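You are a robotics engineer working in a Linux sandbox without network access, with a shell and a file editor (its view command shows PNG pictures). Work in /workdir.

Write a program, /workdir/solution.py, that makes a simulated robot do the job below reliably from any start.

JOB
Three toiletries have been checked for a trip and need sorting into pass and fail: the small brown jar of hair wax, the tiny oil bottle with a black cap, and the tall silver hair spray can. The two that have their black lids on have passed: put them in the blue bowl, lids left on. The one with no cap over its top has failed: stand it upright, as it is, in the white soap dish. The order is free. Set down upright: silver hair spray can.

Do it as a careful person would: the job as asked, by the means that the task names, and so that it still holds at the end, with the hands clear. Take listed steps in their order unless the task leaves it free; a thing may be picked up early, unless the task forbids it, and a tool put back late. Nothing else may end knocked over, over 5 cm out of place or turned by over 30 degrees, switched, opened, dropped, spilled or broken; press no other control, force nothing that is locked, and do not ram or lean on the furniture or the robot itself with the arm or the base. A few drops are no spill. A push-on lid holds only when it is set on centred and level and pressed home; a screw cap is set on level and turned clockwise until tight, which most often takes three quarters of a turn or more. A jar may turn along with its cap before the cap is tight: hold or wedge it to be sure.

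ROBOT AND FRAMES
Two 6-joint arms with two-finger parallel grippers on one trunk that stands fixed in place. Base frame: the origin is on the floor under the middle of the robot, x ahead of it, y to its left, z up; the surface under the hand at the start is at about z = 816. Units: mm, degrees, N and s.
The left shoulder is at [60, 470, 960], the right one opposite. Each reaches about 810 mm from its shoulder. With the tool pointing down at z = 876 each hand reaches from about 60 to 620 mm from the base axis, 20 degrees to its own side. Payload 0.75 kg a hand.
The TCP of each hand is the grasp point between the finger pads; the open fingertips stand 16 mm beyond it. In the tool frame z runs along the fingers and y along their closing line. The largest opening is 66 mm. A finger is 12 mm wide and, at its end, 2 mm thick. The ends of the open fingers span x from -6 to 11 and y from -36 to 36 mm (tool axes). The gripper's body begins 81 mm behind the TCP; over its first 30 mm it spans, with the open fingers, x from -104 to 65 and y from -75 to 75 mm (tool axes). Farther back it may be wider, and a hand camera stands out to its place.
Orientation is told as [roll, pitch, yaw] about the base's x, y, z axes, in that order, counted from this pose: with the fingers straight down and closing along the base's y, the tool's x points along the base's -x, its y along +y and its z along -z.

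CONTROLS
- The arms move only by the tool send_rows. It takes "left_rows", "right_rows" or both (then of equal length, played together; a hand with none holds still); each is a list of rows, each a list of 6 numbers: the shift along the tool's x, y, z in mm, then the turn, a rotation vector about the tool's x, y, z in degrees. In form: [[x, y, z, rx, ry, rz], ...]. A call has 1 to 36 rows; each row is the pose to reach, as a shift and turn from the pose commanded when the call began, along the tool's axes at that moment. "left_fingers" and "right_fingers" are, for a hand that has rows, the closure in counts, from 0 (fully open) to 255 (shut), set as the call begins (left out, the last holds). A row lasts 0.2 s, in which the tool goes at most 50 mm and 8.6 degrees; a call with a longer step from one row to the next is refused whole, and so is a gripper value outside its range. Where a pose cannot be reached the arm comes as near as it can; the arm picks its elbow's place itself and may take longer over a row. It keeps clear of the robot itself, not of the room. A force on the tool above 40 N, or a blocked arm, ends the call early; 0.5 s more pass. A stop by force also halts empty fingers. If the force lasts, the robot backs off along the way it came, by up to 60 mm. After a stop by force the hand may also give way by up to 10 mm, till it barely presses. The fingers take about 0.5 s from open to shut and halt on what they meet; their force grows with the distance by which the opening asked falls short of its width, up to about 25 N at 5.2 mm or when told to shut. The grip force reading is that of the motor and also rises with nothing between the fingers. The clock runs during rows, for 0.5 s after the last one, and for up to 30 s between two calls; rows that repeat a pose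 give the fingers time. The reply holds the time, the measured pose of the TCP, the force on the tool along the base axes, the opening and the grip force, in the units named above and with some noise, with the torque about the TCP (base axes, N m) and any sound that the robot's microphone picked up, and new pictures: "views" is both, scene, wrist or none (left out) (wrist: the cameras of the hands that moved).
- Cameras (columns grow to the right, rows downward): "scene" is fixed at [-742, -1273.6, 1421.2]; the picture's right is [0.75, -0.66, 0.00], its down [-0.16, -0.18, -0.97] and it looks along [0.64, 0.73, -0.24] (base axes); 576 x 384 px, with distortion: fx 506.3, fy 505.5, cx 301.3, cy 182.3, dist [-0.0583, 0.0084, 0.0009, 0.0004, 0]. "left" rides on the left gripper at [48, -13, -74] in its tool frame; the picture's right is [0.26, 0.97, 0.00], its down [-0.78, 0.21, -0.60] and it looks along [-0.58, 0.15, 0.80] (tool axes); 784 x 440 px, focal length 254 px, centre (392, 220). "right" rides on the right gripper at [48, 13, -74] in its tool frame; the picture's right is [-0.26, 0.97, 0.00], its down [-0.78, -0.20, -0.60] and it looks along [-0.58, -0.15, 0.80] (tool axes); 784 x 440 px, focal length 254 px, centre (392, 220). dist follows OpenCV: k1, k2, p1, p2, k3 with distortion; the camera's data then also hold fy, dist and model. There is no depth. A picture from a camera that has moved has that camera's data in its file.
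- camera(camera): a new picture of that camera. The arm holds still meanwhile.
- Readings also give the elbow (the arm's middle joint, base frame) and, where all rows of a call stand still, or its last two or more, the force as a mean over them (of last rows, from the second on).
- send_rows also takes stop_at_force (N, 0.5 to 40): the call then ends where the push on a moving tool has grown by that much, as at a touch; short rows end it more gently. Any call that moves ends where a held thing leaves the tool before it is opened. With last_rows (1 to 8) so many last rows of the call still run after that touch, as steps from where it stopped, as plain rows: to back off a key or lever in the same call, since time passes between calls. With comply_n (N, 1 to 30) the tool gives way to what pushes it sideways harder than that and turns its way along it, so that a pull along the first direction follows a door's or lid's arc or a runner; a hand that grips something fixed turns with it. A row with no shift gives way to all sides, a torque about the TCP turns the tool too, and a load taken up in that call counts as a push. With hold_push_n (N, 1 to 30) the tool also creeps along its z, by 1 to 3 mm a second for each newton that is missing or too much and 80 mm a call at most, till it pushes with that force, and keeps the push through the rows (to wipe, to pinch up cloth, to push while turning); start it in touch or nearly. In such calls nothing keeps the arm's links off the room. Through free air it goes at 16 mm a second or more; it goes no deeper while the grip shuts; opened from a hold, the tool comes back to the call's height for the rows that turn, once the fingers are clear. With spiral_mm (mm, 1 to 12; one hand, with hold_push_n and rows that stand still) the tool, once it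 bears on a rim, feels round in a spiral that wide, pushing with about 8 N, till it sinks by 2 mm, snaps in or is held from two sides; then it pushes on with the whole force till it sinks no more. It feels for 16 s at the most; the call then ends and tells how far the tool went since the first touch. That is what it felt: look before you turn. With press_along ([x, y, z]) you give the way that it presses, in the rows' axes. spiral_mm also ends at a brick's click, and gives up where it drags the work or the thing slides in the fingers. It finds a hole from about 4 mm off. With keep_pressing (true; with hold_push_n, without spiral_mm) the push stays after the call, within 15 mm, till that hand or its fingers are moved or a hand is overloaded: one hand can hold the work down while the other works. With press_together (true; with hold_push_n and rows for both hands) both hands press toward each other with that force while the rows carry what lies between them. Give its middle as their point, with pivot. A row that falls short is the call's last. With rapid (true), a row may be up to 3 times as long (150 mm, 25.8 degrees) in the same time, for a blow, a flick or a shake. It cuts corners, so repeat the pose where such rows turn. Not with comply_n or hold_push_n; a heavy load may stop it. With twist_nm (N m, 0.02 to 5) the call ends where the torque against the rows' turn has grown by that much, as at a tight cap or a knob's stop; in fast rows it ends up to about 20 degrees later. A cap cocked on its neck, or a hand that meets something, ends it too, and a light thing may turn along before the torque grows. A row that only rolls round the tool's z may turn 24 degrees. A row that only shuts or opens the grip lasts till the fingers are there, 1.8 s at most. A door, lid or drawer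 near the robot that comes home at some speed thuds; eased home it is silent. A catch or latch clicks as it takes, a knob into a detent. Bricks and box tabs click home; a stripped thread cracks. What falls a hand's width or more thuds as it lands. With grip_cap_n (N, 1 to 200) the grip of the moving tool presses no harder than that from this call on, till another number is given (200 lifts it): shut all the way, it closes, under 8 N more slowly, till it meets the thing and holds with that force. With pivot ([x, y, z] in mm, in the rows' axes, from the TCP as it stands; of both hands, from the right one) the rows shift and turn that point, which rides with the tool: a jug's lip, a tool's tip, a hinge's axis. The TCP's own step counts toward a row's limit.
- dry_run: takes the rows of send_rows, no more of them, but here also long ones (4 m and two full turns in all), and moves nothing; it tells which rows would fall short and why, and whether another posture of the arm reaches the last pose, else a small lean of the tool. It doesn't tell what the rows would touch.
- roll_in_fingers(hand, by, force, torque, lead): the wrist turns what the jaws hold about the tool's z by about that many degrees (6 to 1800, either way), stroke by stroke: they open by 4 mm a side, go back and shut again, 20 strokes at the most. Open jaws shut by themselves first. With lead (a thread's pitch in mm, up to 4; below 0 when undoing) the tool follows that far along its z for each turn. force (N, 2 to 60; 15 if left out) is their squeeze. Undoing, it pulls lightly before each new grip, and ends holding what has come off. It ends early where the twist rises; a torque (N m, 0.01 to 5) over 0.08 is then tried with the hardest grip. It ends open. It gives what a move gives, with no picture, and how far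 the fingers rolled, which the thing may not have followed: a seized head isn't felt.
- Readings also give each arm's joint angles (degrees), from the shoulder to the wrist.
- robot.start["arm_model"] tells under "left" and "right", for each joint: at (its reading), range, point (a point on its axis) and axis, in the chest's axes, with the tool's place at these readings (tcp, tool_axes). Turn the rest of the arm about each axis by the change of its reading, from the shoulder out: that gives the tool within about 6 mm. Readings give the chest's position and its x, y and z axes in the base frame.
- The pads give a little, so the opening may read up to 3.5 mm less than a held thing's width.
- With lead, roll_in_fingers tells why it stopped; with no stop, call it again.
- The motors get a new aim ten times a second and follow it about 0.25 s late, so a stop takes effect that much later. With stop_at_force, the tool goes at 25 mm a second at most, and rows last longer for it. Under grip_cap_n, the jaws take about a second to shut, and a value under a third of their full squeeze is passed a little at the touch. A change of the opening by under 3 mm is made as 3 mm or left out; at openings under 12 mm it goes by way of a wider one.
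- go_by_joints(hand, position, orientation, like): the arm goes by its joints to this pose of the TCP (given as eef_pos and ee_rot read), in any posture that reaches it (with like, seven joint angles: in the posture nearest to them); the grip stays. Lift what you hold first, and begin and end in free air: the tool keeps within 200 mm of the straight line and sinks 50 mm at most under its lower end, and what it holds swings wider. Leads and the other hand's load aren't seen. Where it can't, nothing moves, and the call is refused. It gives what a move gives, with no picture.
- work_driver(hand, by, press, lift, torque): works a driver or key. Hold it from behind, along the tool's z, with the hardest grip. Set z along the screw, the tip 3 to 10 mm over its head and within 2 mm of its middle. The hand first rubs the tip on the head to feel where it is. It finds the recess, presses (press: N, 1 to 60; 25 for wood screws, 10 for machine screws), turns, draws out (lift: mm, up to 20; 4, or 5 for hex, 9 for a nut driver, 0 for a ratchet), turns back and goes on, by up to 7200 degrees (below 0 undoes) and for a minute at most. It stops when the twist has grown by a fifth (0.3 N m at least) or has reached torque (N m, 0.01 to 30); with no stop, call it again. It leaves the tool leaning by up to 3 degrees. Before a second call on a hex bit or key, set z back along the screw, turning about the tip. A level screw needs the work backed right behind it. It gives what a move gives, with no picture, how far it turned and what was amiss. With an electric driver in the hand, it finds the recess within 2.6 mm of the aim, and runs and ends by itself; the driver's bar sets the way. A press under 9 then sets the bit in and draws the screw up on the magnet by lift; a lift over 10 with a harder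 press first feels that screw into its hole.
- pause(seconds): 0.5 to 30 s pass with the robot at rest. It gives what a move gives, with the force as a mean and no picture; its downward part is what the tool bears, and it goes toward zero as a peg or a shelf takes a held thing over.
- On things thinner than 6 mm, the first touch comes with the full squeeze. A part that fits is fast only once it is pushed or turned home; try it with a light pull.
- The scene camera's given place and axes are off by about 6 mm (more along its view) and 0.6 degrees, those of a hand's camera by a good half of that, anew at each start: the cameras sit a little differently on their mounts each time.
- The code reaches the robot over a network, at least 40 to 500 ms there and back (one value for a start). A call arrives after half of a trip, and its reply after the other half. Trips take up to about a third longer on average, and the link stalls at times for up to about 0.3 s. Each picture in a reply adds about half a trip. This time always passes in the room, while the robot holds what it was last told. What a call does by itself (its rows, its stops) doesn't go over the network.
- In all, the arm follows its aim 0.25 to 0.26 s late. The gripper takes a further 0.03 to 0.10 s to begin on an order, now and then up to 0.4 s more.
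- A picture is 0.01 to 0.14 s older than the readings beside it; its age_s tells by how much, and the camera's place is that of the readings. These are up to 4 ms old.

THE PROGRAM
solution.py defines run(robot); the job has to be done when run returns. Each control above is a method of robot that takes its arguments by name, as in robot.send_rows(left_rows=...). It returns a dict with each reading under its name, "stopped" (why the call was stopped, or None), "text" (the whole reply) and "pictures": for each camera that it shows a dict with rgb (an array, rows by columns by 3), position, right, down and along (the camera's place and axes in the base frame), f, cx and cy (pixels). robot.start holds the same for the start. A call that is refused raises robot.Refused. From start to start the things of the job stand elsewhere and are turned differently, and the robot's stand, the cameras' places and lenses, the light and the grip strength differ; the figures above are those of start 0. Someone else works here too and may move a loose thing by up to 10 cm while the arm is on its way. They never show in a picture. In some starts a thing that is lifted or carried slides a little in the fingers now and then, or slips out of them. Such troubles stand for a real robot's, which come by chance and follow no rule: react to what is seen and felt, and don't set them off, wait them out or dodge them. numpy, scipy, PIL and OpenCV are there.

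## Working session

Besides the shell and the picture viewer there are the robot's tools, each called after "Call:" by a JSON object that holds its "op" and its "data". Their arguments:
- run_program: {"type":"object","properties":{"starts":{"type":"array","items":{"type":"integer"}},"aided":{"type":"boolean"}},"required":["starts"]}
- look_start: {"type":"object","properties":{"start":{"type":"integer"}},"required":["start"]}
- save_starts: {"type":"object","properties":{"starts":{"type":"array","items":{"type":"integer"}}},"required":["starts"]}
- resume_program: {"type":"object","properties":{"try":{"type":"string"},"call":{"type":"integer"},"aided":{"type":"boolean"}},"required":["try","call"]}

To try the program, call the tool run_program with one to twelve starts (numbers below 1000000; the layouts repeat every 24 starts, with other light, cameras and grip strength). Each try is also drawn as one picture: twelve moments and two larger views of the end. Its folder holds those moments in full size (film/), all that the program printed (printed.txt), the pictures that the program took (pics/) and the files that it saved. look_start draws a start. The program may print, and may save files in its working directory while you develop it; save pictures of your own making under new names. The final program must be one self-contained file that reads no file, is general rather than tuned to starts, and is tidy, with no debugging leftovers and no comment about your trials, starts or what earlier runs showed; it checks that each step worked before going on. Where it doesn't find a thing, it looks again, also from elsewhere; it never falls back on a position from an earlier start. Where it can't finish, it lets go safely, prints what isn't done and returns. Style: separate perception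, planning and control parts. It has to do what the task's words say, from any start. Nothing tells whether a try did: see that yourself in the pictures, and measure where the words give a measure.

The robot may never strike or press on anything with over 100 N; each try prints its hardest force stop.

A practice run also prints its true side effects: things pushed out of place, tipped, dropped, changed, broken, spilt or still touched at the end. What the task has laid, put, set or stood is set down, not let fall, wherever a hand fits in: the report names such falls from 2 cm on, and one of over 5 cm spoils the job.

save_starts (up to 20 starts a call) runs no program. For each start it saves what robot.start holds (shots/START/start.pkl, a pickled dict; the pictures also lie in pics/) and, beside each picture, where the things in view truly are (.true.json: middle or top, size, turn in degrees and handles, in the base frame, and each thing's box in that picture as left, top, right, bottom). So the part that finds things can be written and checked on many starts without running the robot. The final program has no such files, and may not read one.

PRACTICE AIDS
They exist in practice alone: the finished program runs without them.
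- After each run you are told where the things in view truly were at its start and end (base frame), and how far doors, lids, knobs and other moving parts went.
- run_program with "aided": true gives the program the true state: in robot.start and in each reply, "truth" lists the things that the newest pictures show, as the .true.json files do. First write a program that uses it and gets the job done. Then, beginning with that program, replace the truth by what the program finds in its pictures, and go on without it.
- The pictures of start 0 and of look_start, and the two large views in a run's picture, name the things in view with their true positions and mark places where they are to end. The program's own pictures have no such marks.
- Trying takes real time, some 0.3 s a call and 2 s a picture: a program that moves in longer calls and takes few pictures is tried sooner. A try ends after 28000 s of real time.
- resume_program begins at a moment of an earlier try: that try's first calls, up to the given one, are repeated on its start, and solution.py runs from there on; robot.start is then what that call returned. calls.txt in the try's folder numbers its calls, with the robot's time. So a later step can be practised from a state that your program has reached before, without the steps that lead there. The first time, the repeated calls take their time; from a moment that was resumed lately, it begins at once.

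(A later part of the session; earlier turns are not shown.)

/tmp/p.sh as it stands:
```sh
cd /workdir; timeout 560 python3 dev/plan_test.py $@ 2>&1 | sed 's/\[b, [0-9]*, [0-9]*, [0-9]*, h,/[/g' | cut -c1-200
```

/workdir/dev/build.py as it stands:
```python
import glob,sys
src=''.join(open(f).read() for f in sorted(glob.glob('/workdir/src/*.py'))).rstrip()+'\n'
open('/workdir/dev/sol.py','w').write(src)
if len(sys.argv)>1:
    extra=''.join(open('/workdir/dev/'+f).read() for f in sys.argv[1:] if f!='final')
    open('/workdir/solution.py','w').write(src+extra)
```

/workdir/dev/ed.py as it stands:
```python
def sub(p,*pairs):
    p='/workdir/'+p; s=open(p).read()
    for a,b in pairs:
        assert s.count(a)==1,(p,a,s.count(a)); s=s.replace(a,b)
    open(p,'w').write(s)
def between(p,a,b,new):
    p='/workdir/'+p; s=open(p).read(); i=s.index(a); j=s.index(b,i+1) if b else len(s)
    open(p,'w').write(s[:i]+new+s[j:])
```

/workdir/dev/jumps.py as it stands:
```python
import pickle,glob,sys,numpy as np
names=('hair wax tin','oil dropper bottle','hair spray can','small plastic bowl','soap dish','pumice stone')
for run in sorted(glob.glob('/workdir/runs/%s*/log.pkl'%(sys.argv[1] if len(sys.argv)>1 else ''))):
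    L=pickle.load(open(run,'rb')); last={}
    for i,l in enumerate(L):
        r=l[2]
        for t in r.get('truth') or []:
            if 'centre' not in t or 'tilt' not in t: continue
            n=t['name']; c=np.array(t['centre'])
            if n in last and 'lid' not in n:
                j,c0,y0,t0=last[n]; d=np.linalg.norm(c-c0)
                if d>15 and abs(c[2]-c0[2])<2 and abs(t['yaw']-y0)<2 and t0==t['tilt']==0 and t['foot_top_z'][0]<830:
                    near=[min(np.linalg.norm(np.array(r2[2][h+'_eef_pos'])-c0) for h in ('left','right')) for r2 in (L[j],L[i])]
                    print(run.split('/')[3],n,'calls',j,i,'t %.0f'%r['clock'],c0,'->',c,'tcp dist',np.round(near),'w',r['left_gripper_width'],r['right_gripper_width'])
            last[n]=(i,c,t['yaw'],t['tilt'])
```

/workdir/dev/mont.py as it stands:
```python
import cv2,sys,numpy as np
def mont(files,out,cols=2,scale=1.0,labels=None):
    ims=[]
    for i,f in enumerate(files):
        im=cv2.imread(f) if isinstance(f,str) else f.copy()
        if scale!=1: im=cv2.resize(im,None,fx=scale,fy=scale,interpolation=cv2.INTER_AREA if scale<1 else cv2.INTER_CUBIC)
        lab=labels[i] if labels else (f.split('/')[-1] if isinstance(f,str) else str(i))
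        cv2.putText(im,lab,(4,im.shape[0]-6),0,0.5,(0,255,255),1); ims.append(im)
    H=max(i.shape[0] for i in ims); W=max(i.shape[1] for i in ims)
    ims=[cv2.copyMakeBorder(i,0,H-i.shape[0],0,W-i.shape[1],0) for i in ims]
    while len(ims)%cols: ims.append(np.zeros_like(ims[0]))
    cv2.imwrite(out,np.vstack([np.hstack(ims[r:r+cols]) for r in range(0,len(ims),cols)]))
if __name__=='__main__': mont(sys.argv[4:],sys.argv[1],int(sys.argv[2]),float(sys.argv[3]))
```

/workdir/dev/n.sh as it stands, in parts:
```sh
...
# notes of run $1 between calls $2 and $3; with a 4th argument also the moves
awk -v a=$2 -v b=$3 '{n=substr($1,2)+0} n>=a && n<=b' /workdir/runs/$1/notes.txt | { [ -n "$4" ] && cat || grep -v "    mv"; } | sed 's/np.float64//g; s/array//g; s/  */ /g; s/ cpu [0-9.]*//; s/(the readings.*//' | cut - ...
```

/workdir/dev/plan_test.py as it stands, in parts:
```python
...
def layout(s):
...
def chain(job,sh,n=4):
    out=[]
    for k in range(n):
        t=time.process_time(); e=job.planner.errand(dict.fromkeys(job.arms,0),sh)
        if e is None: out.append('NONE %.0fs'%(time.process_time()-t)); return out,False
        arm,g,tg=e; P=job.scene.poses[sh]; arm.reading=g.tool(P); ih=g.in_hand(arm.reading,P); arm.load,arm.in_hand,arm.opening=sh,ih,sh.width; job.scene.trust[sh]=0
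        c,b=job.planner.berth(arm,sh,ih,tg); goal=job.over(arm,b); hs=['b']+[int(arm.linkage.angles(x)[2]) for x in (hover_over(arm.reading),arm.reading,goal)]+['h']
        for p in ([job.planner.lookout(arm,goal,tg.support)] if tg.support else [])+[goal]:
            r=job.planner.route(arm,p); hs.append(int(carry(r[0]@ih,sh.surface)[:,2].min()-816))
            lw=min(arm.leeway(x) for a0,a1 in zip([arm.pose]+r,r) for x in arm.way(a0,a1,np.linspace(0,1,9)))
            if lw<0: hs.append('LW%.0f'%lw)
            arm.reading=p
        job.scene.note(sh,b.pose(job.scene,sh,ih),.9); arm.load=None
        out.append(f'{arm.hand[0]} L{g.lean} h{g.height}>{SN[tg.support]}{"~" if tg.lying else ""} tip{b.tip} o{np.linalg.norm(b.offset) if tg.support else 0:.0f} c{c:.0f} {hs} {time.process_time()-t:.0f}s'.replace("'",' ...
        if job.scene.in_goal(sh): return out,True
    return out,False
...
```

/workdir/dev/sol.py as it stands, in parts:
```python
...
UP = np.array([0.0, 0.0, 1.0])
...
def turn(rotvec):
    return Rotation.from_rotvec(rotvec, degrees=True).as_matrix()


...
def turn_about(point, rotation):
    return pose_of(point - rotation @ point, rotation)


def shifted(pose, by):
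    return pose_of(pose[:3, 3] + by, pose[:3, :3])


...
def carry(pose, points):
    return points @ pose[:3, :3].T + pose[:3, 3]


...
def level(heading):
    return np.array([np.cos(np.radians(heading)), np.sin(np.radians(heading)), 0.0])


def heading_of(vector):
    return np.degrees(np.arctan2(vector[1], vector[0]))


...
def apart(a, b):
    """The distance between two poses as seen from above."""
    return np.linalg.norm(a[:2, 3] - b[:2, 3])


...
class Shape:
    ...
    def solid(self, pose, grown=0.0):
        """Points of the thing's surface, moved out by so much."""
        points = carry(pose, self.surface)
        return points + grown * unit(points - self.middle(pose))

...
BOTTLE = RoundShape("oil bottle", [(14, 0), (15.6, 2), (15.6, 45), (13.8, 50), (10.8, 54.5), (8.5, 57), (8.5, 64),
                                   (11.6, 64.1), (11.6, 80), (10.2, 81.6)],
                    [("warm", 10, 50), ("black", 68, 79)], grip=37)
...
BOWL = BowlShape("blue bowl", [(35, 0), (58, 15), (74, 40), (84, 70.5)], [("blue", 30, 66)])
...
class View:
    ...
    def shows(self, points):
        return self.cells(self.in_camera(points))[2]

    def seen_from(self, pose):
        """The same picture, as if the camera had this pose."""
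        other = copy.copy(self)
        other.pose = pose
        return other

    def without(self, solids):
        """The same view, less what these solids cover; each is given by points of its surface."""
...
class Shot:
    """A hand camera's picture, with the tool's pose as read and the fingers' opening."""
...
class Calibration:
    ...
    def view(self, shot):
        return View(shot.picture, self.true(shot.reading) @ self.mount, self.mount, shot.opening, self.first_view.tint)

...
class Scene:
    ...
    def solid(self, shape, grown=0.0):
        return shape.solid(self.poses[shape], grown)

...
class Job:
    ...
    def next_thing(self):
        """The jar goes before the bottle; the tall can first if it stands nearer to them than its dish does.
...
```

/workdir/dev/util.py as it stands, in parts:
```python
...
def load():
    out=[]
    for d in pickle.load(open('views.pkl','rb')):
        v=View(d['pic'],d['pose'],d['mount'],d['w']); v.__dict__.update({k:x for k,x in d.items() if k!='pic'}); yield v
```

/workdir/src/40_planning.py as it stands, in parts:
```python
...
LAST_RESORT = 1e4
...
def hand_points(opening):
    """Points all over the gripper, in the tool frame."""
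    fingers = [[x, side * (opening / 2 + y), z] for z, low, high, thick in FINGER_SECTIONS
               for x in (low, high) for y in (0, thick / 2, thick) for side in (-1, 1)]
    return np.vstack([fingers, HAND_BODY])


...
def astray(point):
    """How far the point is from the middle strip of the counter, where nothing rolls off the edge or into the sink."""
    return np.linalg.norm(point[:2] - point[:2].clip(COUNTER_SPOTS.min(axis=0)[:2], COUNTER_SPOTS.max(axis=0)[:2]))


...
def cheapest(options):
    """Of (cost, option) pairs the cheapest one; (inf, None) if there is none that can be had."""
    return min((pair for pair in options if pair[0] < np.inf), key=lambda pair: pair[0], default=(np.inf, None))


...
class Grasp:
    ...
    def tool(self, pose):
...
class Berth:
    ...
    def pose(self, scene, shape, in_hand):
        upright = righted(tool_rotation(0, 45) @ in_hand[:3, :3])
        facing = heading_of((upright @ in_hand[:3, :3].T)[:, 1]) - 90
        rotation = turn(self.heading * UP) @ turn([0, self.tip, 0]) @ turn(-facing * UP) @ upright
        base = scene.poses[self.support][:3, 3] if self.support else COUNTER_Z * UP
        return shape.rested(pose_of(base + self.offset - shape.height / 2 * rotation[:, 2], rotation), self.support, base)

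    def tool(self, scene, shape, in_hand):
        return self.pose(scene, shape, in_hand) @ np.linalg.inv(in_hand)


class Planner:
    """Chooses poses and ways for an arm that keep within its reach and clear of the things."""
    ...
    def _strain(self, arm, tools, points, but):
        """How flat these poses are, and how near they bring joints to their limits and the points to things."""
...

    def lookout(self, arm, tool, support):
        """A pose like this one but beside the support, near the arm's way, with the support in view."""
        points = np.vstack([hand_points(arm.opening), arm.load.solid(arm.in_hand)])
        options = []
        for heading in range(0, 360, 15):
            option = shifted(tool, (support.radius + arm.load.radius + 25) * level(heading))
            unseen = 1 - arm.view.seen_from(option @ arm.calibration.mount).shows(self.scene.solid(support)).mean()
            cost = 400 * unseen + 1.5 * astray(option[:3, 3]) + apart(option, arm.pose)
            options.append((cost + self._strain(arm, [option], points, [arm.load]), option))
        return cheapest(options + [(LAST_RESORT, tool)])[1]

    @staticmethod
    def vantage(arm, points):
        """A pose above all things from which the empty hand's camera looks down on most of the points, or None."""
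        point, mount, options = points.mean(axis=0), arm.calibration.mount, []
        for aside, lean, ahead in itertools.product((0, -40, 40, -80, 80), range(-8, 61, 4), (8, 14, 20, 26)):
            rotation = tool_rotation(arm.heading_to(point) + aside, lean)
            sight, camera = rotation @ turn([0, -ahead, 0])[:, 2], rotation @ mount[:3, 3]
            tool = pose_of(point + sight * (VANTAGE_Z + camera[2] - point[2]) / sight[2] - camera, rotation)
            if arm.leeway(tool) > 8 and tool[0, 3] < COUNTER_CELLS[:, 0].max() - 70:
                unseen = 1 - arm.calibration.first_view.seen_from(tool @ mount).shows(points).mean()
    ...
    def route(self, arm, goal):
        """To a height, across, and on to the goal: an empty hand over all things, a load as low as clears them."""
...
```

```bash
cd /workdir; cat > dev/lo.py <<'E'
from plan_test import *
lk=Planner.lookout
def look(self,arm,tool,support):
    r=lk(self,arm,tool,support)
    if arm.load is BOTTLE:
        print('start',arm.pose[:2,3].round(),'bowl',self.scene.poses[BOWL][:2,3].round(),'tool',tool[:3,3].round(),'lookout',r[:2,3].round())
        points = np.vstack([hand_points(arm.opening), arm.load.solid(arm.in_hand)])
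        for heading in range(0, 360, 15):
            option = shifted(tool, (support.radius + arm.load.radius + 25) * level(heading))
            unseen = 1 - arm.view.seen_from(option @ arm.calibration.mount).shows(self.scene.solid(support)).mean()
            st=self._strain(arm, [option], points, [arm.load])
            if st<np.inf: print('  ',heading,option[:2,3].round(),'unseen %.2f astray %.0f apart %.0f strain %.0f'%(unseen,astray(option[:3,3]),apart(option,arm.pose),st),'h %.0f'%(carry(self.route(arm,option)[0]@arm.in_hand,BOTTLE.surface)[:,2].min()-816))
    return r
Planner.lookout=look
for s in map(int,sys.argv[1:]):
    job=layout(s)
    while (sh:=job.next_thing()): chain(job,sh); job.done.add(sh)
E
python3 dev/lo.py 6 7 18 2>&1 | cut -c1-150 | head -70
```

```text
start [291. 124.] bowl [ 310. -148.] tool [ 289. -175.  940.] lookout [289. -50.]
   0 [ 414. -175.] unseen 0.76 astray 0 apart 323 strain 0 h 87
   15 [ 410. -142.] unseen 0.86 astray 0 apart 292 strain 3 h 87
   30 [ 397. -112.] unseen 0.87 astray 0 apart 259 strain 4 h 87
   45 [377. -87.] unseen 0.87 astray 0 apart 228 strain 4 h 87
   60 [352. -67.] unseen 0.83 astray 0 apart 200 strain 4 h 87
   75 [322. -54.] unseen 0.75 astray 0 apart 181 strain 4 h 87
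   90 [289. -50.] unseen 0.64 astray 11 apart 174 strain 3 h 87
   105 [257. -54.] unseen 0.52 astray 43 apart 182 strain 0 h 81
   120 [227. -67.] unseen 0.40 astray 73 apart 201 strain 0 h 51
   135 [201. -87.] unseen 0.21 astray 99 apart 229 strain 0 h 24
   150 [ 181. -112.] unseen 0.21 astray 119 apart 261 strain 0 h 21
   165 [ 169. -142.] unseen 0.24 astray 131 apart 293 strain 0 h 21
   180 [ 165. -175.] unseen 0.27 astray 135 apart 324 strain 0 h 27
   195 [ 169. -207.] unseen 0.33 astray 131 apart 353 strain 0 h 60
   210 [ 181. -237.] unseen 0.31 astray 119 apart 377 strain 0 h 87
   225 [ 201. -263.] unseen 0.25 astray 99 apart 397 strain 0 h 87
   240 [ 227. -283.] unseen 0.32 astray 73 apart 412 strain 0 h 87
   255 [ 257. -295.] unseen 0.42 astray 43 apart 420 strain 0 h 90
   270 [ 289. -299.] unseen 0.39 astray 11 apart 423 strain 0 h 93
   285 [ 322. -295.] unseen 0.43 astray 0 apart 420 strain 0 h 93
   300 [ 352. -283.] unseen 0.36 astray 0 apart 411 strain 0 h 93
   315 [ 377. -263.] unseen 0.50 astray 0 apart 396 strain 0 h 93
   330 [ 397. -237.] unseen 0.56 astray 0 apart 376 strain 0 h 93
   345 [ 410. -207.] unseen 0.64 astray 0 apart 352 strain 0 h 87
start [291. 113.] bowl [ 343. -119.] tool [ 322. -145.  940.] lookout [290. -25.]
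   0 [ 446. -145.] unseen 0.76 astray 26 apart 302 strain 0 h 87
   15 [ 442. -113.] unseen 0.86 astray 22 apart 272 strain 3 h 87
   30 [430. -83.] unseen 0.87 astray 10 apart 240 strain 4 h 87
   45 [410. -57.] unseen 0.87 astray 0 apart 208 strain 4 h 87
   60 [384. -37.] unseen 0.82 astray 0 apart 177 strain 4 h 87
   75 [354. -25.] unseen 0.74 astray 0 apart 152 strain 4 h 87
   90 [322. -21.] unseen 0.62 astray 0 apart 137 strain 3 h 87
   105 [290. -25.] unseen 0.50 astray 10 apart 138 strain 0 h 81
   120 [260. -37.] unseen 0.36 astray 40 apart 154 strain 0 h 51
   135 [234. -57.] unseen 0.20 astray 66 apart 180 strain 0 h 21
   150 [214. -83.] unseen 0.24 astray 86 apart 211 strain 0 h 18
   165 [ 201. -113.] unseen 0.23 astray 99 apart 243 strain 0 h 18
   180 [ 197. -145.] unseen 0.29 astray 103 apart 275 strain 0 h 21
   195 [ 201. -177.] unseen 0.35 astray 99 apart 304 strain 0 h 42
   210 [ 214. -208.] unseen 0.30 astray 86 apart 330 strain 0 h 84
   225 [ 234. -233.] unseen 0.26 astray 66 apart 351 strain 0 h 87
   240 [ 260. -253.] unseen 0.33 astray 40 apart 368 strain 0 h 87
   255 [ 290. -266.] unseen 0.37 astray 10 apart 379 strain 0 h 87
   270 [ 322. -270.] unseen 0.38 astray 0 apart 384 strain 0 h 93
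   285 [ 354. -266.] unseen 0.38 astray 0 apart 384 strain 0 h 93
   300 [ 384. -253.] unseen 0.37 astray 0 apart 378 strain 0 h 93
   315 [ 410. -233.] unseen 0.51 astray 0 apart 366 strain 0 h 93
   330 [ 430. -208.] unseen 0.56 astray 10 apart 349 strain 0 h 93
   345 [ 442. -177.] unseen 0.63 astray 22 apart 328 strain 0 h 93
start [291.  90.] bowl [ 312. -203.] tool [ 289. -227.  939.] lookout [ 289. -103.]
   0 [ 414. -227.] unseen 0.73 astray 0 apart 341 strain 0 h 87
   15 [ 409. -195.] unseen 0.80 astray 0 apart 309 strain 4 h 87
   30 [ 397. -165.] unseen 0.83 astray 0 apart 276 strain 4 h 87
   45 [ 377. -139.] unseen 0.82 astray 0 apart 245 strain 4 h 87
   60 [ 351. -120.] unseen 0.75 astray 0 apart 218 strain 4 h 87
   75 [ 321. -107.] unseen 0.64 astray 0 apart 200 strain 4 h 87
   90 [ 289. -103.] unseen 0.55 astray 11 apart 193 strain 0 h 87
   105 [ 257. -107.] unseen 0.43 astray 43 apart 200 strain 0 h 78
   120 [ 227. -120.] unseen 0.27 astray 73 apart 219 strain 0 h 39
   135 [ 201. -139.] unseen 0.26 astray 99 apart 247 strain 0 h 18
   150 [ 181. -165.] unseen 0.26 astray 119 apart 278 strain 0 h 15
   165 [ 169. -195.] unseen 0.31 astray 131 apart 311 strain 0 h 15
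   180 [ 164. -227.] unseen 0.29 astray 136 apart 342 strain 0 h 18
   195 [ 169. -260.] unseen 0.38 astray 131 apart 371 strain 0 h 51
   210 [ 181. -290.] unseen 0.21 astray 119 apart 396 strain 0 h 84
   225 [ 201. -316.] unseen 0.25 astray 99 apart 416 strain 0 h 87
   240 [ 227. -335.] unseen 0.44 astray 73 apart 430 strain 0 h 87
   255 [ 257. -348.] unseen 0.54 astray 44 apart 439 strain 0 h 87
   270 [ 289. -352.] unseen 0.48 astray 16 apart 442 strain 0 h 93
```

```bash
cd /workdir; sed -i 's/cost = 400 \* unseen + 1.5 \* astray/cost = 400 * unseen + 2.5 * astray/' src/40_planning.py; python3 dev/build.py logwrap.py
```

```text
(no output)
```

Call:
{"op": "run_program", "data": {"starts": [102,103,109,111,112,113,114,116], "aided": true}}

```text
start 102: the program ran to its end; ended at 293 s after 156 calls; force stops 0; side effects: none; picture: runs/014_start102/film.png
truly, at the start (base frame, mm): hair wax tin middle [330.0, 42.0, 850.0], turned -90.0 degrees; small plastic bowl middle [310.0, -148.0, 852.0], turned 79.0 degrees; oil dropper bottle middle [290.0, 122.0, 856.0], turned -90.0 degrees; hair spray can middle [472.0, 232.0, 910.0], turned -82.0 degrees; soap dish top [455.0, 365.0, 826.0], turned 86.0 degrees; spray button middle [472.0, 232.0, 1013.0], slid to -0.0 (shut 0.0, open 3.0); wax tin lid middle [330.0, 42.0, 880.0], turned -90.0 degrees; lid middle [290.0, 122.0, 890.0], turned -90.0 degrees; pumice stone middle [440.0, 52.0, 833.0], turned -90.0 degrees; soap dish middle [455.0, 365.0, 828.0], turned 86.0 degrees
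truly, at the end (base frame, mm): hair wax tin middle [319.0, -138.0, 857.0], turned -100.0 degrees; small plastic bowl middle [309.0, -149.0, 852.0], turned 79.0 degrees; oil dropper bottle middle [294.0, -171.0, 864.0], turned -116.0 degrees; hair spray can middle [455.0, 365.0, 919.0], turned -68.0 degrees; soap dish top [455.0, 365.0, 826.0], turned 86.0 degrees; spray button middle [455.0, 365.0, 1022.0], slid to -0.0 (shut 0.0, open 3.0); lid middle [296.0, -173.0, 898.0], turned -116.0 degrees; soap dish middle [455.0, 365.0, 828.0], turned 86.0 degrees; wax tin lid middle [319.0, -138.0, 887.0], turned -100.0 degrees; toothbrush middle [530.0, -500.0, 824.0], turned -95.0 degrees; sponge middle [580.0, 520.0, 832.0]; toothbrush middle [600.0, -490.0, 824.0], turned -86.0 degrees
truly, parts that move: spray button slides from 0 (shut) to 3 (open) mm: -0 at the start, -0 to -0 on the way, -0 at the end; soap pump slides from 0 (shut) to 15 (open) mm: -0 at the start, -0 to -0 on the way, -0 at the end; drain stopper slides from 0 (shut) to 11 (open) mm: -0 at the start, -0 to -0 on the way, -0 at the end; right cupboard door turns from 0 (shut) to 95 (open) degrees: 0 at the start, 0 to 0 on the way, 0 at the end; left cupboard door turns from 0 (shut) to 95 (open) degrees: 0 at the start, 0 to 0 on the way, 0 at the end
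Setback: the blue bowl is not where it was.
Done: the hair wax jar in the blue bowl.
Done: the oil bottle in the blue bowl.
Done: the hair spray can in the soap dish.

start 103: the program ran to its end; ended at 246 s after 129 calls; force stops 0; side effects: none; picture: runs/014_start103/film.png
truly, at the start (base frame, mm): hair wax tin middle [330.0, 31.0, 850.0], turned -90.0 degrees; small plastic bowl middle [343.0, -119.0, 852.0], turned 167.0 degrees; oil dropper bottle middle [290.0, 111.0, 856.0], turned -90.0 degrees; hair spray can middle [358.0, 153.0, 910.0], turned -124.0 degrees; soap dish top [351.0, 385.0, 826.0], turned -71.0 degrees; spray button middle [358.0, 153.0, 1013.0], slid to -0.0 (shut 0.0, open 3.0); toothbrush middle [530.0, -500.0, 824.0], turned -95.0 degrees; toothbrush middle [600.0, -490.0, 824.0], turned -86.0 degrees; lid middle [290.0, 111.0, 890.0], turned -90.0 degrees; soap dish middle [351.0, 385.0, 828.0], turned -71.0 degrees; wax tin lid middle [330.0, 31.0, 880.0], turned -90.0 degrees; comb middle [540.0, -750.0, 818.0], turned -83.0 degrees; tumbler middle [730.0, -420.0, 862.0], turned -90.0 degrees; bar of soap middle [650.0, -710.0, 831.0], turned -102.0 degrees; top toiletry drawer middle [443.0, -643.0, 657.0], slid to 0.0 (shut 0.0, open 400.0); toothbrush pot middle [770.0, -550.0, 866.0], turned -90.0 degrees
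truly, at the end (base frame, mm): hair wax tin middle [349.0, -107.0, 857.0], turned -97.0 degrees; small plastic bowl middle [340.0, -119.0, 852.0], turned 171.0 degrees; oil dropper bottle middle [326.0, -141.0, 864.0], turned -110.0 degrees; hair spray can middle [352.0, 385.0, 919.0], turned -94.0 degrees; soap dish top [351.0, 385.0, 826.0], turned -71.0 degrees; spray button middle [352.0, 385.0, 1022.0], slid to -0.0 (shut 0.0, open 3.0); soap dish middle [351.0, 385.0, 828.0], turned -71.0 degrees; lid middle [328.0, -142.0, 898.0], turned -110.0 degrees; toothbrush middle [530.0, -500.0, 824.0], turned -95.0 degrees; wax tin lid middle [349.0, -107.0, 887.0], turned -97.0 degrees; sponge middle [580.0, 520.0, 832.0]; toothbrush middle [600.0, -490.0, 824.0], turned -86.0 degrees
truly, parts that move: spray button slides from 0 (shut) to 3 (open) mm: -0 at the start, -0 to -0 on the way, -0 at the end; top toiletry drawer slides from 0 (shut) to 400 (open) mm: 0 at the start, 0 to 0 on the way, 0 at the end; right cupboard door turns from 0 (shut) to 95 (open) degrees: 0 at the start, 0 to 0 on the way, 0 at the end; left cupboard door turns from 0 (shut) to 95 (open) degrees: 0 at the start, 0 to 0 on the way, 0 at the end
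Done: the hair wax jar in the blue bowl.
Done: the oil bottle in the blue bowl.
Done: the hair spray can in the soap dish.

start 109: the program ran to its end; ended at 263 s after 130 calls; force stops 0; side effects: none; picture: runs/014_start109/film.png
truly, at the start (base frame, mm): hair wax tin middle [330.0, 24.0, 850.0], turned -90.0 degrees; small plastic bowl middle [333.0, -187.0, 852.0], turned -87.0 degrees; oil dropper bottle middle [290.0, 104.0, 856.0], turned -90.0 degrees; hair spray can middle [280.0, 181.0, 910.0], turned -143.0 degrees; soap dish top [347.0, 339.0, 826.0], turned -71.0 degrees; spray button middle [280.0, 181.0, 1013.0], slid to -0.0 (shut 0.0, open 3.0); wax tin lid middle [330.0, 24.0, 880.0], turned -90.0 degrees; lid middle [290.0, 104.0, 890.0], turned -90.0 degrees; soap dish middle [347.0, 339.0, 828.0], turned -71.0 degrees; pumice stone middle [440.0, 34.0, 833.0], turned -90.0 degrees; sponge middle [580.0, 470.0, 832.0]; nail brush middle [580.0, 580.0, 833.0], turned -5.0 degrees; soap pump middle [832.0, 274.0, 959.0], slid to -0.0 (shut 0.0, open 15.0); scrubbing brush middle [740.0, 523.0, 858.0], turned -85.0 degrees
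truly, at the end (base frame, mm): hair wax tin middle [344.0, -176.0, 857.0], turned -106.0 degrees; small plastic bowl middle [334.0, -186.0, 852.0], turned -88.0 degrees; oil dropper bottle middle [314.0, -205.0, 864.0], turned -115.0 degrees; hair spray can middle [348.0, 339.0, 919.0], turned -114.0 degrees; soap dish top [347.0, 339.0, 826.0], turned -71.0 degrees; spray button middle [348.0, 339.0, 1022.0], slid to -0.0 (shut 0.0, open 3.0); soap dish middle [347.0, 339.0, 828.0], turned -71.0 degrees; lid middle [314.0, -205.0, 898.0], turned -115.0 degrees; wax tin lid middle [344.0, -176.0, 887.0], turned -106.0 degrees; toothbrush middle [530.0, -550.0, 824.0], turned -95.0 degrees; sponge middle [580.0, 470.0, 832.0]; nail brush middle [580.0, 580.0, 833.0], turned -5.0 degrees; toothbrush middle [600.0, -540.0, 824.0], turned -86.0 degrees
truly, parts that move: spray button slides from 0 (shut) to 3 (open) mm: -0 at the start, -0 to -0 on the way, -0 at the end; soap pump slides from 0 (shut) to 15 (open) mm: -0 at the start, -0 to -0 on the way, -0 at the end; right cupboard door turns from 0 (shut) to 95 (open) degrees: 0 at the start, 0 to 0 on the way, 0 at the end; left cupboard door turns from 0 (shut) to 95 (open) degrees: 0 at the start, 0 to 0 on the way, 0 at the end
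Done: the hair wax jar in the blue bowl.
Done: the oil bottle in the blue bowl.
Done: the hair spray can in the soap dish.

start 111: the program ran to its end; ended at 258 s after 126 calls; force stops 0; side effects: none; picture: runs/014_start111/film.png
truly, at the start (base frame, mm): hair wax tin middle [361.0, -90.0, 850.0], turned -90.0 degrees; small plastic bowl middle [402.0, -259.0, 852.0], turned 153.0 degrees; oil dropper bottle middle [321.0, -10.0, 856.0], turned -90.0 degrees; hair spray can middle [417.0, 71.0, 910.0], turned 70.0 degrees; soap dish top [309.0, 293.0, 826.0], turned 1.0 degrees; spray button middle [417.0, 71.0, 1013.0], slid to -0.0 (shut 0.0, open 3.0); lid middle [321.0, -10.0, 890.0], turned -90.0 degrees; wax tin lid middle [361.0, -90.0, 880.0], turned -90.0 degrees; soap dish middle [309.0, 293.0, 828.0], turned 1.0 degrees; pumice stone middle [471.0, -80.0, 833.0], turned -90.0 degrees; sponge middle [580.0, 420.0, 832.0]
truly, at the end (base frame, mm): hair wax tin middle [415.0, -252.0, 857.0], turned -49.0 degrees; small plastic bowl middle [402.0, -259.0, 852.0], turned 153.0 degrees; oil dropper bottle middle [378.0, -271.0, 864.0], turned -116.0 degrees; hair spray can middle [308.0, 291.0, 919.0], turned 82.0 degrees; soap dish top [309.0, 293.0, 826.0], turned 1.0 degrees; spray button middle [308.0, 291.0, 1022.0], slid to -0.0 (shut 0.0, open 3.0); lid middle [378.0, -271.0, 899.0], turned -116.0 degrees; wax tin lid middle [415.0, -252.0, 887.0], turned -49.0 degrees; soap dish middle [309.0, 293.0, 828.0], turned 1.0 degrees; sponge middle [580.0, 420.0, 832.0]; nail brush middle [580.0, 530.0, 833.0], turned -5.0 degrees; toothbrush middle [530.0, -600.0, 824.0], turned -95.0 degrees
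truly, parts that move: spray button slides from 0 (shut) to 3 (open) mm: -0 at the start, -0 to -0 on the way, -0 at the end; soap pump slides from 0 (shut) to 15 (open) mm: -0 at the start, -0 to -0 on the way, -0 at the end; drain stopper slides from 0 (shut) to 11 (open) mm: -0 at the start, -0 to -0 on the way, -0 at the end; left cupboard door turns from 0 (shut) to 95 (open) degrees: 0 at the start, 0 to 0 on the way, 0 at the end; right cupboard door turns from 0 (shut) to 95 (open) degrees: 0 at the start, 0 to 0 on the way, 0 at the end
Done: the hair wax jar in the blue bowl.
Done: the oil bottle in the blue bowl.
Done: the hair spray can in the soap dish.

start 112: the program ran to its end; ended at 379 s after 187 calls; force stops 0; side effects: none; picture: runs/014_start112/film.png
truly, at the start (base frame, mm): hair wax tin middle [281.0, -40.0, 850.0], turned -90.0 degrees; small plastic bowl middle [349.0, -217.0, 852.0], turned 70.0 degrees; oil dropper bottle middle [241.0, 40.0, 856.0], turned -90.0 degrees; hair spray can middle [412.0, 112.0, 910.0], turned 179.0 degrees; soap dish top [286.0, 284.0, 826.0], turned 17.0 degrees; spray button middle [412.0, 112.0, 1013.0], slid to -0.0 (shut 0.0, open 3.0); wax tin lid middle [281.0, -40.0, 880.0], turned -90.0 degrees; lid middle [241.0, 40.0, 890.0], turned -90.0 degrees; pumice stone middle [391.0, -30.0, 833.0], turned -90.0 degrees; soap dish middle [286.0, 284.0, 828.0], turned 17.0 degrees
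truly, at the end (base frame, mm): hair wax tin middle [362.0, -205.0, 857.0], turned 85.0 degrees; small plastic bowl middle [351.0, -215.0, 852.0], turned 69.0 degrees; oil dropper bottle middle [331.0, -233.0, 864.0], turned -115.0 degrees; hair spray can middle [286.0, 284.0, 919.0], turned -176.0 degrees; soap dish top [286.0, 284.0, 826.0], turned 17.0 degrees; spray button middle [286.0, 284.0, 1022.0], slid to -0.0 (shut 0.0, open 3.0); lid middle [331.0, -233.0, 898.0], turned -115.0 degrees; soap dish middle [286.0, 284.0, 828.0], turned 17.0 degrees; wax tin lid middle [362.0, -205.0, 887.0], turned 85.0 degrees; toothbrush middle [530.0, -550.0, 824.0], turned -95.0 degrees; sponge middle [580.0, 470.0, 832.0]; nail brush middle [580.0, 580.0, 833.0], turned -5.0 degrees; toothbrush middle [600.0, -540.0, 824.0], turned -86.0 degrees
truly, parts that move: spray button slides from 0 (shut) to 3 (open) mm: -0 at the start, -0 to -0 on the way, -0 at the end; soap pump slides from 0 (shut) to 15 (open) mm: -0 at the start, -0 to -0 on the way, -0 at the end; right cupboard door turns from 0 (shut) to 95 (open) degrees: 0 at the start, 0 to 0 on the way, 0 at the end; left cupboard door turns from 0 (shut) to 95 (open) degrees: 0 at the start, 0 to 0 on the way, 0 at the end
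Setback: the hair spray can has slid in the fingers.
Setback: the blue bowl is not where it was.
Done: the hair wax jar in the blue bowl.
Done: the oil bottle in the blue bowl.
Done: the hair spray can in the soap dish.

start 113: the program ran to its end; ended at 405 s after 184 calls; force stops 0; side effects: none; picture: runs/014_start113/film.png
truly, at the start (base frame, mm): hair wax tin middle [330.0, 11.0, 850.0], turned -90.0 degrees; small plastic bowl middle [346.0, -216.0, 852.0], turned 164.0 degrees; oil dropper bottle middle [290.0, 91.0, 856.0], turned -90.0 degrees; hair spray can middle [289.0, 158.0, 910.0], turned -98.0 degrees; soap dish top [434.0, 203.0, 826.0], turned -33.0 degrees; spray button middle [289.0, 158.0, 1013.0], slid to -0.0 (shut 0.0, open 3.0); wax tin lid middle [330.0, 11.0, 880.0], turned -90.0 degrees; lid middle [290.0, 91.0, 890.0], turned -90.0 degrees; pumice stone middle [440.0, 21.0, 833.0], turned -90.0 degrees; soap dish middle [434.0, 203.0, 828.0], turned -33.0 degrees
truly, at the end (base frame, mm): hair wax tin middle [358.0, -204.0, 857.0], turned -110.0 degrees; small plastic bowl middle [347.0, -214.0, 852.0], turned 165.0 degrees; oil dropper bottle middle [326.0, -231.0, 864.0], turned -122.0 degrees; hair spray can middle [434.0, 203.0, 919.0], turned -81.0 degrees; soap dish top [434.0, 203.0, 826.0], turned -33.0 degrees; spray button middle [434.0, 203.0, 1022.0], slid to -0.0 (shut 0.0, open 3.0); lid middle [325.0, -229.0, 898.0], turned -122.0 degrees; wax tin lid middle [358.0, -204.0, 887.0], turned -110.0 degrees; toothbrush middle [530.0, -550.0, 824.0], turned -95.0 degrees; soap dish middle [434.0, 203.0, 828.0], turned -33.0 degrees; sponge middle [580.0, 470.0, 832.0]; toothbrush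 middle [600.0, -540.0, 824.0], turned -86.0 degrees; nail brush middle [580.0, 580.0, 833.0], turned -5.0 degrees
truly, parts that move: spray button slides from 0 (shut) to 3 (open) mm: -0 at the start, -0 to -0 on the way, -0 at the end; soap pump slides from 0 (shut) to 15 (open) mm: -0 at the start, -0 to -0 on the way, -0 at the end
Setback: the hair spray can has slid in the fingers.
Setback: the oil bottle has slid in the fingers.
Done: the hair wax jar in the blue bowl.
Done: the oil bottle in the blue bowl.
Done: the hair spray can in the soap dish.

start 114: the program ran to its end; ended at 245 s after 125 calls; force stops 0; side effects: none; picture: runs/014_start114/film.png
truly, at the start (base frame, mm): hair wax tin middle [330.0, 8.0, 850.0], turned -90.0 degrees; small plastic bowl middle [312.0, -203.0, 852.0], turned -21.0 degrees; oil dropper bottle middle [290.0, 88.0, 856.0], turned -90.0 degrees; hair spray can middle [418.0, 231.0, 910.0], turned -71.0 degrees; soap dish top [280.0, 348.0, 826.0], turned -1.0 degrees; spray button middle [418.0, 231.0, 1013.0], slid to -0.0 (shut 0.0, open 3.0); wax tin lid middle [330.0, 8.0, 880.0], turned -90.0 degrees; lid middle [290.0, 88.0, 890.0], turned -90.0 degrees; pumice stone middle [440.0, 18.0, 833.0], turned -90.0 degrees; soap dish middle [280.0, 348.0, 828.0], turned -1.0 degrees
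truly, at the end (base frame, mm): hair wax tin middle [321.0, -191.0, 857.0], turned -105.0 degrees; small plastic bowl middle [312.0, -203.0, 852.0], turned -21.0 degrees; oil dropper bottle middle [292.0, -222.0, 864.0], turned -109.0 degrees; hair spray can middle [281.0, 347.0, 919.0], turned -66.0 degrees; spray button middle [281.0, 347.0, 1022.0], slid to -0.0 (shut 0.0, open 3.0); lid middle [291.0, -221.0, 899.0], turned -109.0 degrees; soap dish middle [280.0, 348.0, 828.0], turned -1.0 degrees; wax tin lid middle [321.0, -191.0, 887.0], turned -105.0 degrees; toothbrush middle [530.0, -550.0, 824.0], turned -95.0 degrees; sponge middle [580.0, 470.0, 832.0]; nail brush middle [580.0, 580.0, 833.0], turned -5.0 degrees; toothbrush middle [600.0, -540.0, 824.0], turned -86.0 degrees
truly, parts that move: spray button slides from 0 (shut) to 3 (open) mm: -0 at the start, -0 to -0 on the way, -0 at the end; soap pump slides from 0 (shut) to 15 (open) mm: -0 at the start, -0 to -0 on the way, -0 at the end; right cupboard door turns from 0 (shut) to 95 (open) degrees: 0 at the start, 0 to 0 on the way, 0 at the end; left cupboard door turns from 0 (shut) to 95 (open) degrees: 0 at the start, 0 to 0 on the way, 0 at the end
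Done: the hair wax jar in the blue bowl.
Done: the oil bottle in the blue bowl.
Done: the hair spray can in the soap dish.

start 116: the program ran to its end; ended at 254 s after 127 calls; force stops 0; side effects: none; picture: runs/014_start116/film.png
truly, at the start (base frame, mm): hair wax tin middle [283.0, -90.0, 850.0], turned -90.0 degrees; small plastic bowl middle [363.0, -253.0, 852.0], turned -27.0 degrees; oil dropper bottle middle [243.0, -10.0, 856.0], turned -90.0 degrees; hair spray can middle [409.0, 66.0, 910.0], turned -150.0 degrees; soap dish top [308.0, 247.0, 826.0], turned 50.0 degrees; spray button middle [409.0, 66.0, 1013.0], slid to -0.0 (shut 0.0, open 3.0); wax tin lid middle [283.0, -90.0, 880.0], turned -90.0 degrees; lid middle [243.0, -10.0, 890.0], turned -90.0 degrees; pumice stone middle [393.0, -80.0, 833.0], turned -90.0 degrees; soap dish middle [308.0, 247.0, 828.0], turned 50.0 degrees
truly, at the end (base frame, mm): hair wax tin middle [374.0, -244.0, 857.0], turned -116.0 degrees; small plastic bowl middle [362.0, -254.0, 852.0], turned -28.0 degrees; oil dropper bottle middle [340.0, -269.0, 864.0], turned -131.0 degrees; hair spray can middle [309.0, 246.0, 919.0], turned -142.0 degrees; soap dish top [308.0, 247.0, 826.0], turned 50.0 degrees; spray button middle [309.0, 246.0, 1022.0], slid to -0.0 (shut 0.0, open 3.0); lid middle [340.0, -268.0, 898.0], turned -131.0 degrees; wax tin lid middle [374.0, -244.0, 887.0], turned -116.0 degrees; soap dish middle [308.0, 247.0, 828.0], turned 50.0 degrees; sponge middle [580.0, 420.0, 832.0]; nail brush middle [580.0, 530.0, 833.0], turned -5.0 degrees; toothbrush middle [530.0, -600.0, 824.0], turned -95.0 degrees
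truly, parts that move: spray button slides from 0 (shut) to 3 (open) mm: -0 at the start, -0 to -0 on the way, -0 at the end; right cupboard door turns from 0 (shut) to 95 (open) degrees: 0 at the start, 0 to 0 on the way, 0 at the end; left cupboard door turns from 0 (shut) to 95 (open) degrees: 0 at the start, 0 to 0 on the way, 0 at the end
Done: the hair wax jar in the blue bowl.
Done: the oil bottle in the blue bowl.
Done: the hair spray can in the soap dish.
```

```bash
cd /workdir; for r in 014_start102 014_start112; do grep -n -B8 -A10 "SETBACK the blue" runs/$r/notes.txt | grep -v "    mv" | sed 's/np.float64//g; s/array//g; s/  */ /g' | cut -c1-200 | head -22; echo; done; python3 dev/jumps.py 014 | cut -c1-200
```

```text
64-[54 107s] look [] held [5.5 0.1 0.2] tilt 0.4 cpu 0.2
65-[54 107s] APPROACH right ('bowl', None, False)
66-[54 107s] berth 6 (([ 8.5, 11.1, 0. ]), 53, 0)
68-[56 112s] look ['bowl'] bowl? [ 306 -150 816] t0 1.00 e[-4 -2]; held [5.4 0.2 0.3] tilt 0.3 cpu 0.3
69:[56 112s] SETBACK the blue bowl is not where it was
70-[56 112s] RECOVER
71-[56 112s] SET_ASIDE right
72-[57 113s] look [] bowl? [ 306 -150 816] t0 0.50 e[-4 -2]; bowl~[ 309 -144] 0.44; held [5.4 0.2 0.3] tilt 0.2 cpu 0.2
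73-[57 113s] PUT right (None, ([326. , 47.7, 853.4]), np.False_)
74-[57 113s] berth 5 (([320., 40., 0.]), 63, 0)
76-[59 117s] look [] bowl? [ 306 -150 816] t0 0.50 e[-4 -2]; bowl~[ 309 -144] 0.44; held [8.1 0.2 8.2] tilt 2.1 cpu 0.1
77-[60 118s] look [] bowl? [ 306 -150 816] t0 0.50 e[-4 -2]; bowl~[ 309 -144] 0.44; held [7.8 0.2 8.3] tilt 1.6 cpu 0.1

64-[48 113s] look ['jar'] jar [279 -33 813] t0 0.86 e[-2 7] cpu 0.4
67-[52 120s] look [] held [ 4.6 0.2 -0.6] tilt 1.0 cpu 0.3
68-[52 120s] APPROACH right ('bowl', None, False)
69-[52 120s] berth 3 (([10.3, 9.5, 0. ]), 43, 0)
71-[54 127s] look ['bowl'] bowl? [ 344 -207 814] t0 0.80 e[-5 10]; held [ 4.4 0.3 -0.5] tilt 0.4 cpu 0.4
72:[54 127s] SETBACK the blue bowl is not where it was
73-[54 127s] RECOVER
74-[54 127s] SET_ASIDE right
75-[55 128s] look [] held [ 4.5 0.3 -0.5] tilt 0.3 cpu 0.4
76-[55 128s] PUT right (None, ([285.2, -79.6, 936. ]), np.False_)
77-[55 128s] berth 12 (([285.2, -79.6, 0. ]), 90, 0)
79-[57 134s] look [] held [ 4.6 0.4 -0.6] tilt 0.3 cpu 0.2
81-[59 137s] look [] held [ 4.7 0.4 -0.6] tilt 0.1 cpu 0.3
```

```bash
cd /workdir; cat dev/show.py | head -30; python3 - <<'E'
import cv2,glob,numpy as np
ims=[cv2.imread(sorted(glob.glob(f'/workdir/runs/{r}/dbg/{i:03d}_*'))[0]) for r,i in (('014_start102',56),('014_start112',54))]
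cv2.imwrite('/workdir/view/a.png',np.hstack(ims))
E
```

```text
import sys,glob
from mont import mont
run=glob.glob('/workdir/runs/'+sys.argv[1]+'*')[0] if '_' not in sys.argv[1] else '/workdir/runs/'+sys.argv[1]
sc=1.0; ids=sys.argv[2:]
if ids and ids[0].startswith('s'): sc=float(ids[0][1:]); ids=ids[1:]
fs=[f for i in ids for f in sorted(glob.glob(run+'/dbg/%03d_*.jpg'%int(i)))] if ids else sorted(glob.glob(run+'/dbg/*.jpg'))
mont(fs,'/workdir/view/a.png',min(len(fs),int(2.05/sc)),sc)
```

View /workdir/view/a.png

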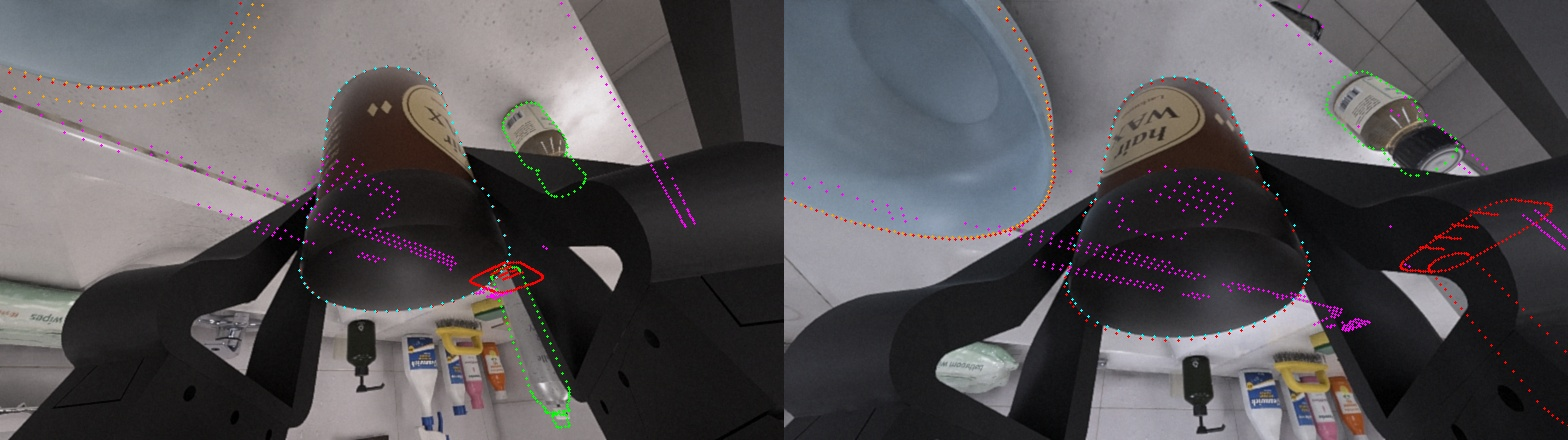

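```bash
cd /workdir; python3 - <<'E'
import sys; sys.path.insert(0,'dev')
from ed import *
between('src/40_planning.py','    def lookout(','    @staticmethod\n    def vantage','''    def lookout(self, arm, tool, support):
        """A pose as high as this one but beside the support, near the arm's way, with the support in view."""
        points, options = np.vstack([hand_points(arm.opening), arm.load.solid(arm.in_hand)]), []
        for heading, aside in itertools.product(range(0, 360, 15), range(-60, 61, 20)):
            turned = turn_about(tool[:3, 3], turn(aside * UP)) @ tool
            option = shifted(turned, (support.radius + arm.load.radius + 25) * level(heading))
            unseen = 1 - arm.view.seen_from(option @ arm.calibration.mount).shows(self.scene.solid(support)).mean()
            cost = 800 * unseen ** 2 + 3 * astray(option[:3, 3]) + apart(option, arm.pose) + 0.5 * abs(aside)
            options.append((cost + self._strain(arm, [option], points, [arm.load]), option))
        return cheapest(options + [(LAST_RESORT, tool)])[1]

''')
sub('dev/plan_test.py',("job.scene.trust[sh]=0\n","job.scene.trust[sh]=0\n        v=arm.calibration.view(Shot(arm.robot.start['pictures'][arm.hand],arm.reading,sh.width-2)); arm.view=v.without([sh.solid(arm.pose@ih)])\n"),
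("            arm.reading=p\n","            arm.reading=p\n            if tg.support and p is not goal: hs.append('u%.2f x%.0f a%.0f'%(1-arm.view.seen_from(p@arm.calibration.mount).shows(job.scene.solid(tg.support)).mean(),p[0,3],(heading_of(p[:3,1])-heading_of(goal[:3,1])+180)%360-180))\n"))
E
python3 dev/build.py; (bash /tmp/p.sh 0 1 2 3 4 5 6 7 8 9 10 11 > /tmp/a.txt & bash /tmp/p.sh 12 13 14 15 16 17 18 19 20 21 22 23 > /tmp/b.txt; wait); cat /tmp/a.txt /tmp/b.txt | sed 's/tip[0-9]* o[0-9]* c[0-9]*//g; s/ h[0-9]*>[a-z]*//g'
```

```text
0 can: l L24  [ 14, u0.05 x411 a40, 38] 0s ; jar: r L12  [ 51, u0.26 x333 a-20, 88] 1s ; bot: r L6  [ 47, u0.23 x295 a0, 91] 7s
1 can: l L12  [ 14, u0.00 x394 a60, 39] 1s ; jar: r L12  [ 24, u0.21 x310 a0, 88] 1s ; bot: r L24  [ 27, u0.17 x305 a0, 91] 9s
2 can: l L12  [ 14, u0.00 x407 a40, 38] 1s ; jar: r L18  [ 14, u0.24 x347 a-40, 88] 1s ; bot: r L30  [ 60, u0.18 x316 a-20, 91] 13s
3 can: l L12  [ 14, u0.11 x310 a-40, 39] 0s ; jar: r L18  [ 17, u0.31 x297 a-40, 88] 1s ; bot: r L30  [ 84, u0.19 x297 a-40, 94] 16s
4 can: l L12  [ 15, u0.00 x322 a0, 39] 1s ; jar: r L12  [ 24, u0.27 x394 a0, 88] 1s ; bot: r L18  [ 18, u0.19 x357 a0, 91] 7s
5 can: l L12  [ 15, u0.00 x400 a20, 39] 0s ; jar: r L18  [ 18, u0.24 x363 a-20, 88] 1s ; bot: r L24  [ 24, u0.17 x329 a0, 91] 8s
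6 can: l L12  [ 15, u0.00 x427 a0, 38] 1s ; jar: r L18  [ 15, u0.24 x320 a-60, 88] 1s ; bot: r L24  [ 87, u0.25 x289 a-60, 94] 11s
7 can: l L12  [ 15, u0.00 x323 a0, 38] 1s ; jar: r L12  [ 15, u0.26 x318 a-40, 88] 1s ; bot: r L24  [ 87, u0.27 x322 a-60, 94] 12s
8 can: l L18  [ 15, u0.07 x342 a60, 39] 0s ; jar: r L12  [ 15, u0.27 x363 a-40, 88] 1s ; bot: r L18  [ 84, u0.23 x326 a-40, 94] 8s
9 can: l L12  [ 14, u0.00 x372 a20, 39] 1s ; jar: r L12  [ 14, u0.23 x328 a-20, 88] 1s ; bot: r L18  [ 30, u0.15 x297 a0, 91] 9s
10 can: l L12  [ 14, u0.03 x388 a20, 38] 0s ; jar: r L12  [ 15, u0.23 x304 a-40, 88] 1s ; bot: r L18  [ 84, u0.23 x302 a-40, 94] 8s
11 can: l L12  [ 15, u0.00 x312 a0, 38] 1s ; jar: r L12  [ 14, u0.24 x342 a-40, 88] 1s ; bot: r L18  [ 62, u0.19 x310 a-20, 91] 9s
12 can: l L12  [ 15, u0.09 x389 a60, 39] 1s ; jar: r L12  [ 15, u0.23 x357 a-20, 88] 1s ; bot: r L18  [ 27, u0.20 x325 a0, 91] 8s
13 can: l L12  [ 14, u0.11 x319 a0, 38] 1s ; jar: r L12  [ 14, u0.24 x309 a-40, 88] 1s ; bot: r L24  [ 84, u0.29 x310 a-40, 94] 10s
14 can: l L12  [ 15, u0.00 x415 a20, 39] 1s ; jar: r L12  [ 15, u0.24 x318 a-40, 88] 2s ; bot: r L24  [ 78, u0.21 x289 a-40, 94] 11s
15 can: l L12  [ 14, u0.08 x341 a60, 39] 0s ; jar: r L12  [ 17, u0.23 x381 a-20, 88] 1s ; bot: r L12  [ 38, u0.23 x341 a0, 91] 6s
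16 can: l L12  [ 15, u0.00 x318 a60, 39] 0s ; jar: r L12  [ 14, u0.23 x293 a-20, 88] 1s ; bot: r L12  [ 57, u0.21 x292 a-20, 91] 7s
17 can: l L12  [ 15, u0.00 x336 a-20, 39] 1s ; jar: r L12  [ 15, u0.25 x358 a-40, 88] 1s ; bot: r L18  [ 84, u0.20 x321 a-40, 94] 8s
18 can: l L12  [ 15, u0.01 x340 a60, 39] 1s ; jar: r L12  [ 15, u0.26 x359 a-60, 88] 1s ; bot: r L18  [ 86, u0.25 x321 a-60, 94] 9s
19 jar: r L12  [ 15, u0.24 x375 a-40, 88] 1s ; bot: r L18  [ 57, u0.20 x304 a-20, 91] 8s ; can: l L12  [ 14, u0.05 x406 a-60, 39] 1s
20 can: l L12  [ 15, u0.00 x340 a60, 39] 0s ; jar: r L12  [ 15, u0.26 x308 a-20, 88] 1s ; bot: r L6  [ 47, u0.25 x304 a0, 91] 7s
21 can: l L12  [ 15, u0.07 x417 a0, 38] 0s ; jar: r L12  [ 15, u0.21 x404 a-40, 88] 1s ; bot: r L12  [ 78, u0.20 x362 a-20, 94] 6s
22 can: l L12  [ 15, u0.11 x385 a0, 39] 1s ; jar: r L12  [ 15, u0.26 x316 a-40, 88] 1s ; bot: r L12  [ 84, u0.29 x314 a-40, 94] 8s
23 can: l L12  [ 15, u0.00 x392 a40, 39] 1s ; jar: r L12  [ 15, u0.24 x329 a-20, 88] 1s ; bot: r L12  [ 30, u0.18 x297 a0, 91] 8s
```

```bash
cd /workdir; python3 dev/build.py logwrap.py sabot.py; cp -r src dev/src_v4
```

```text
(no output)
```

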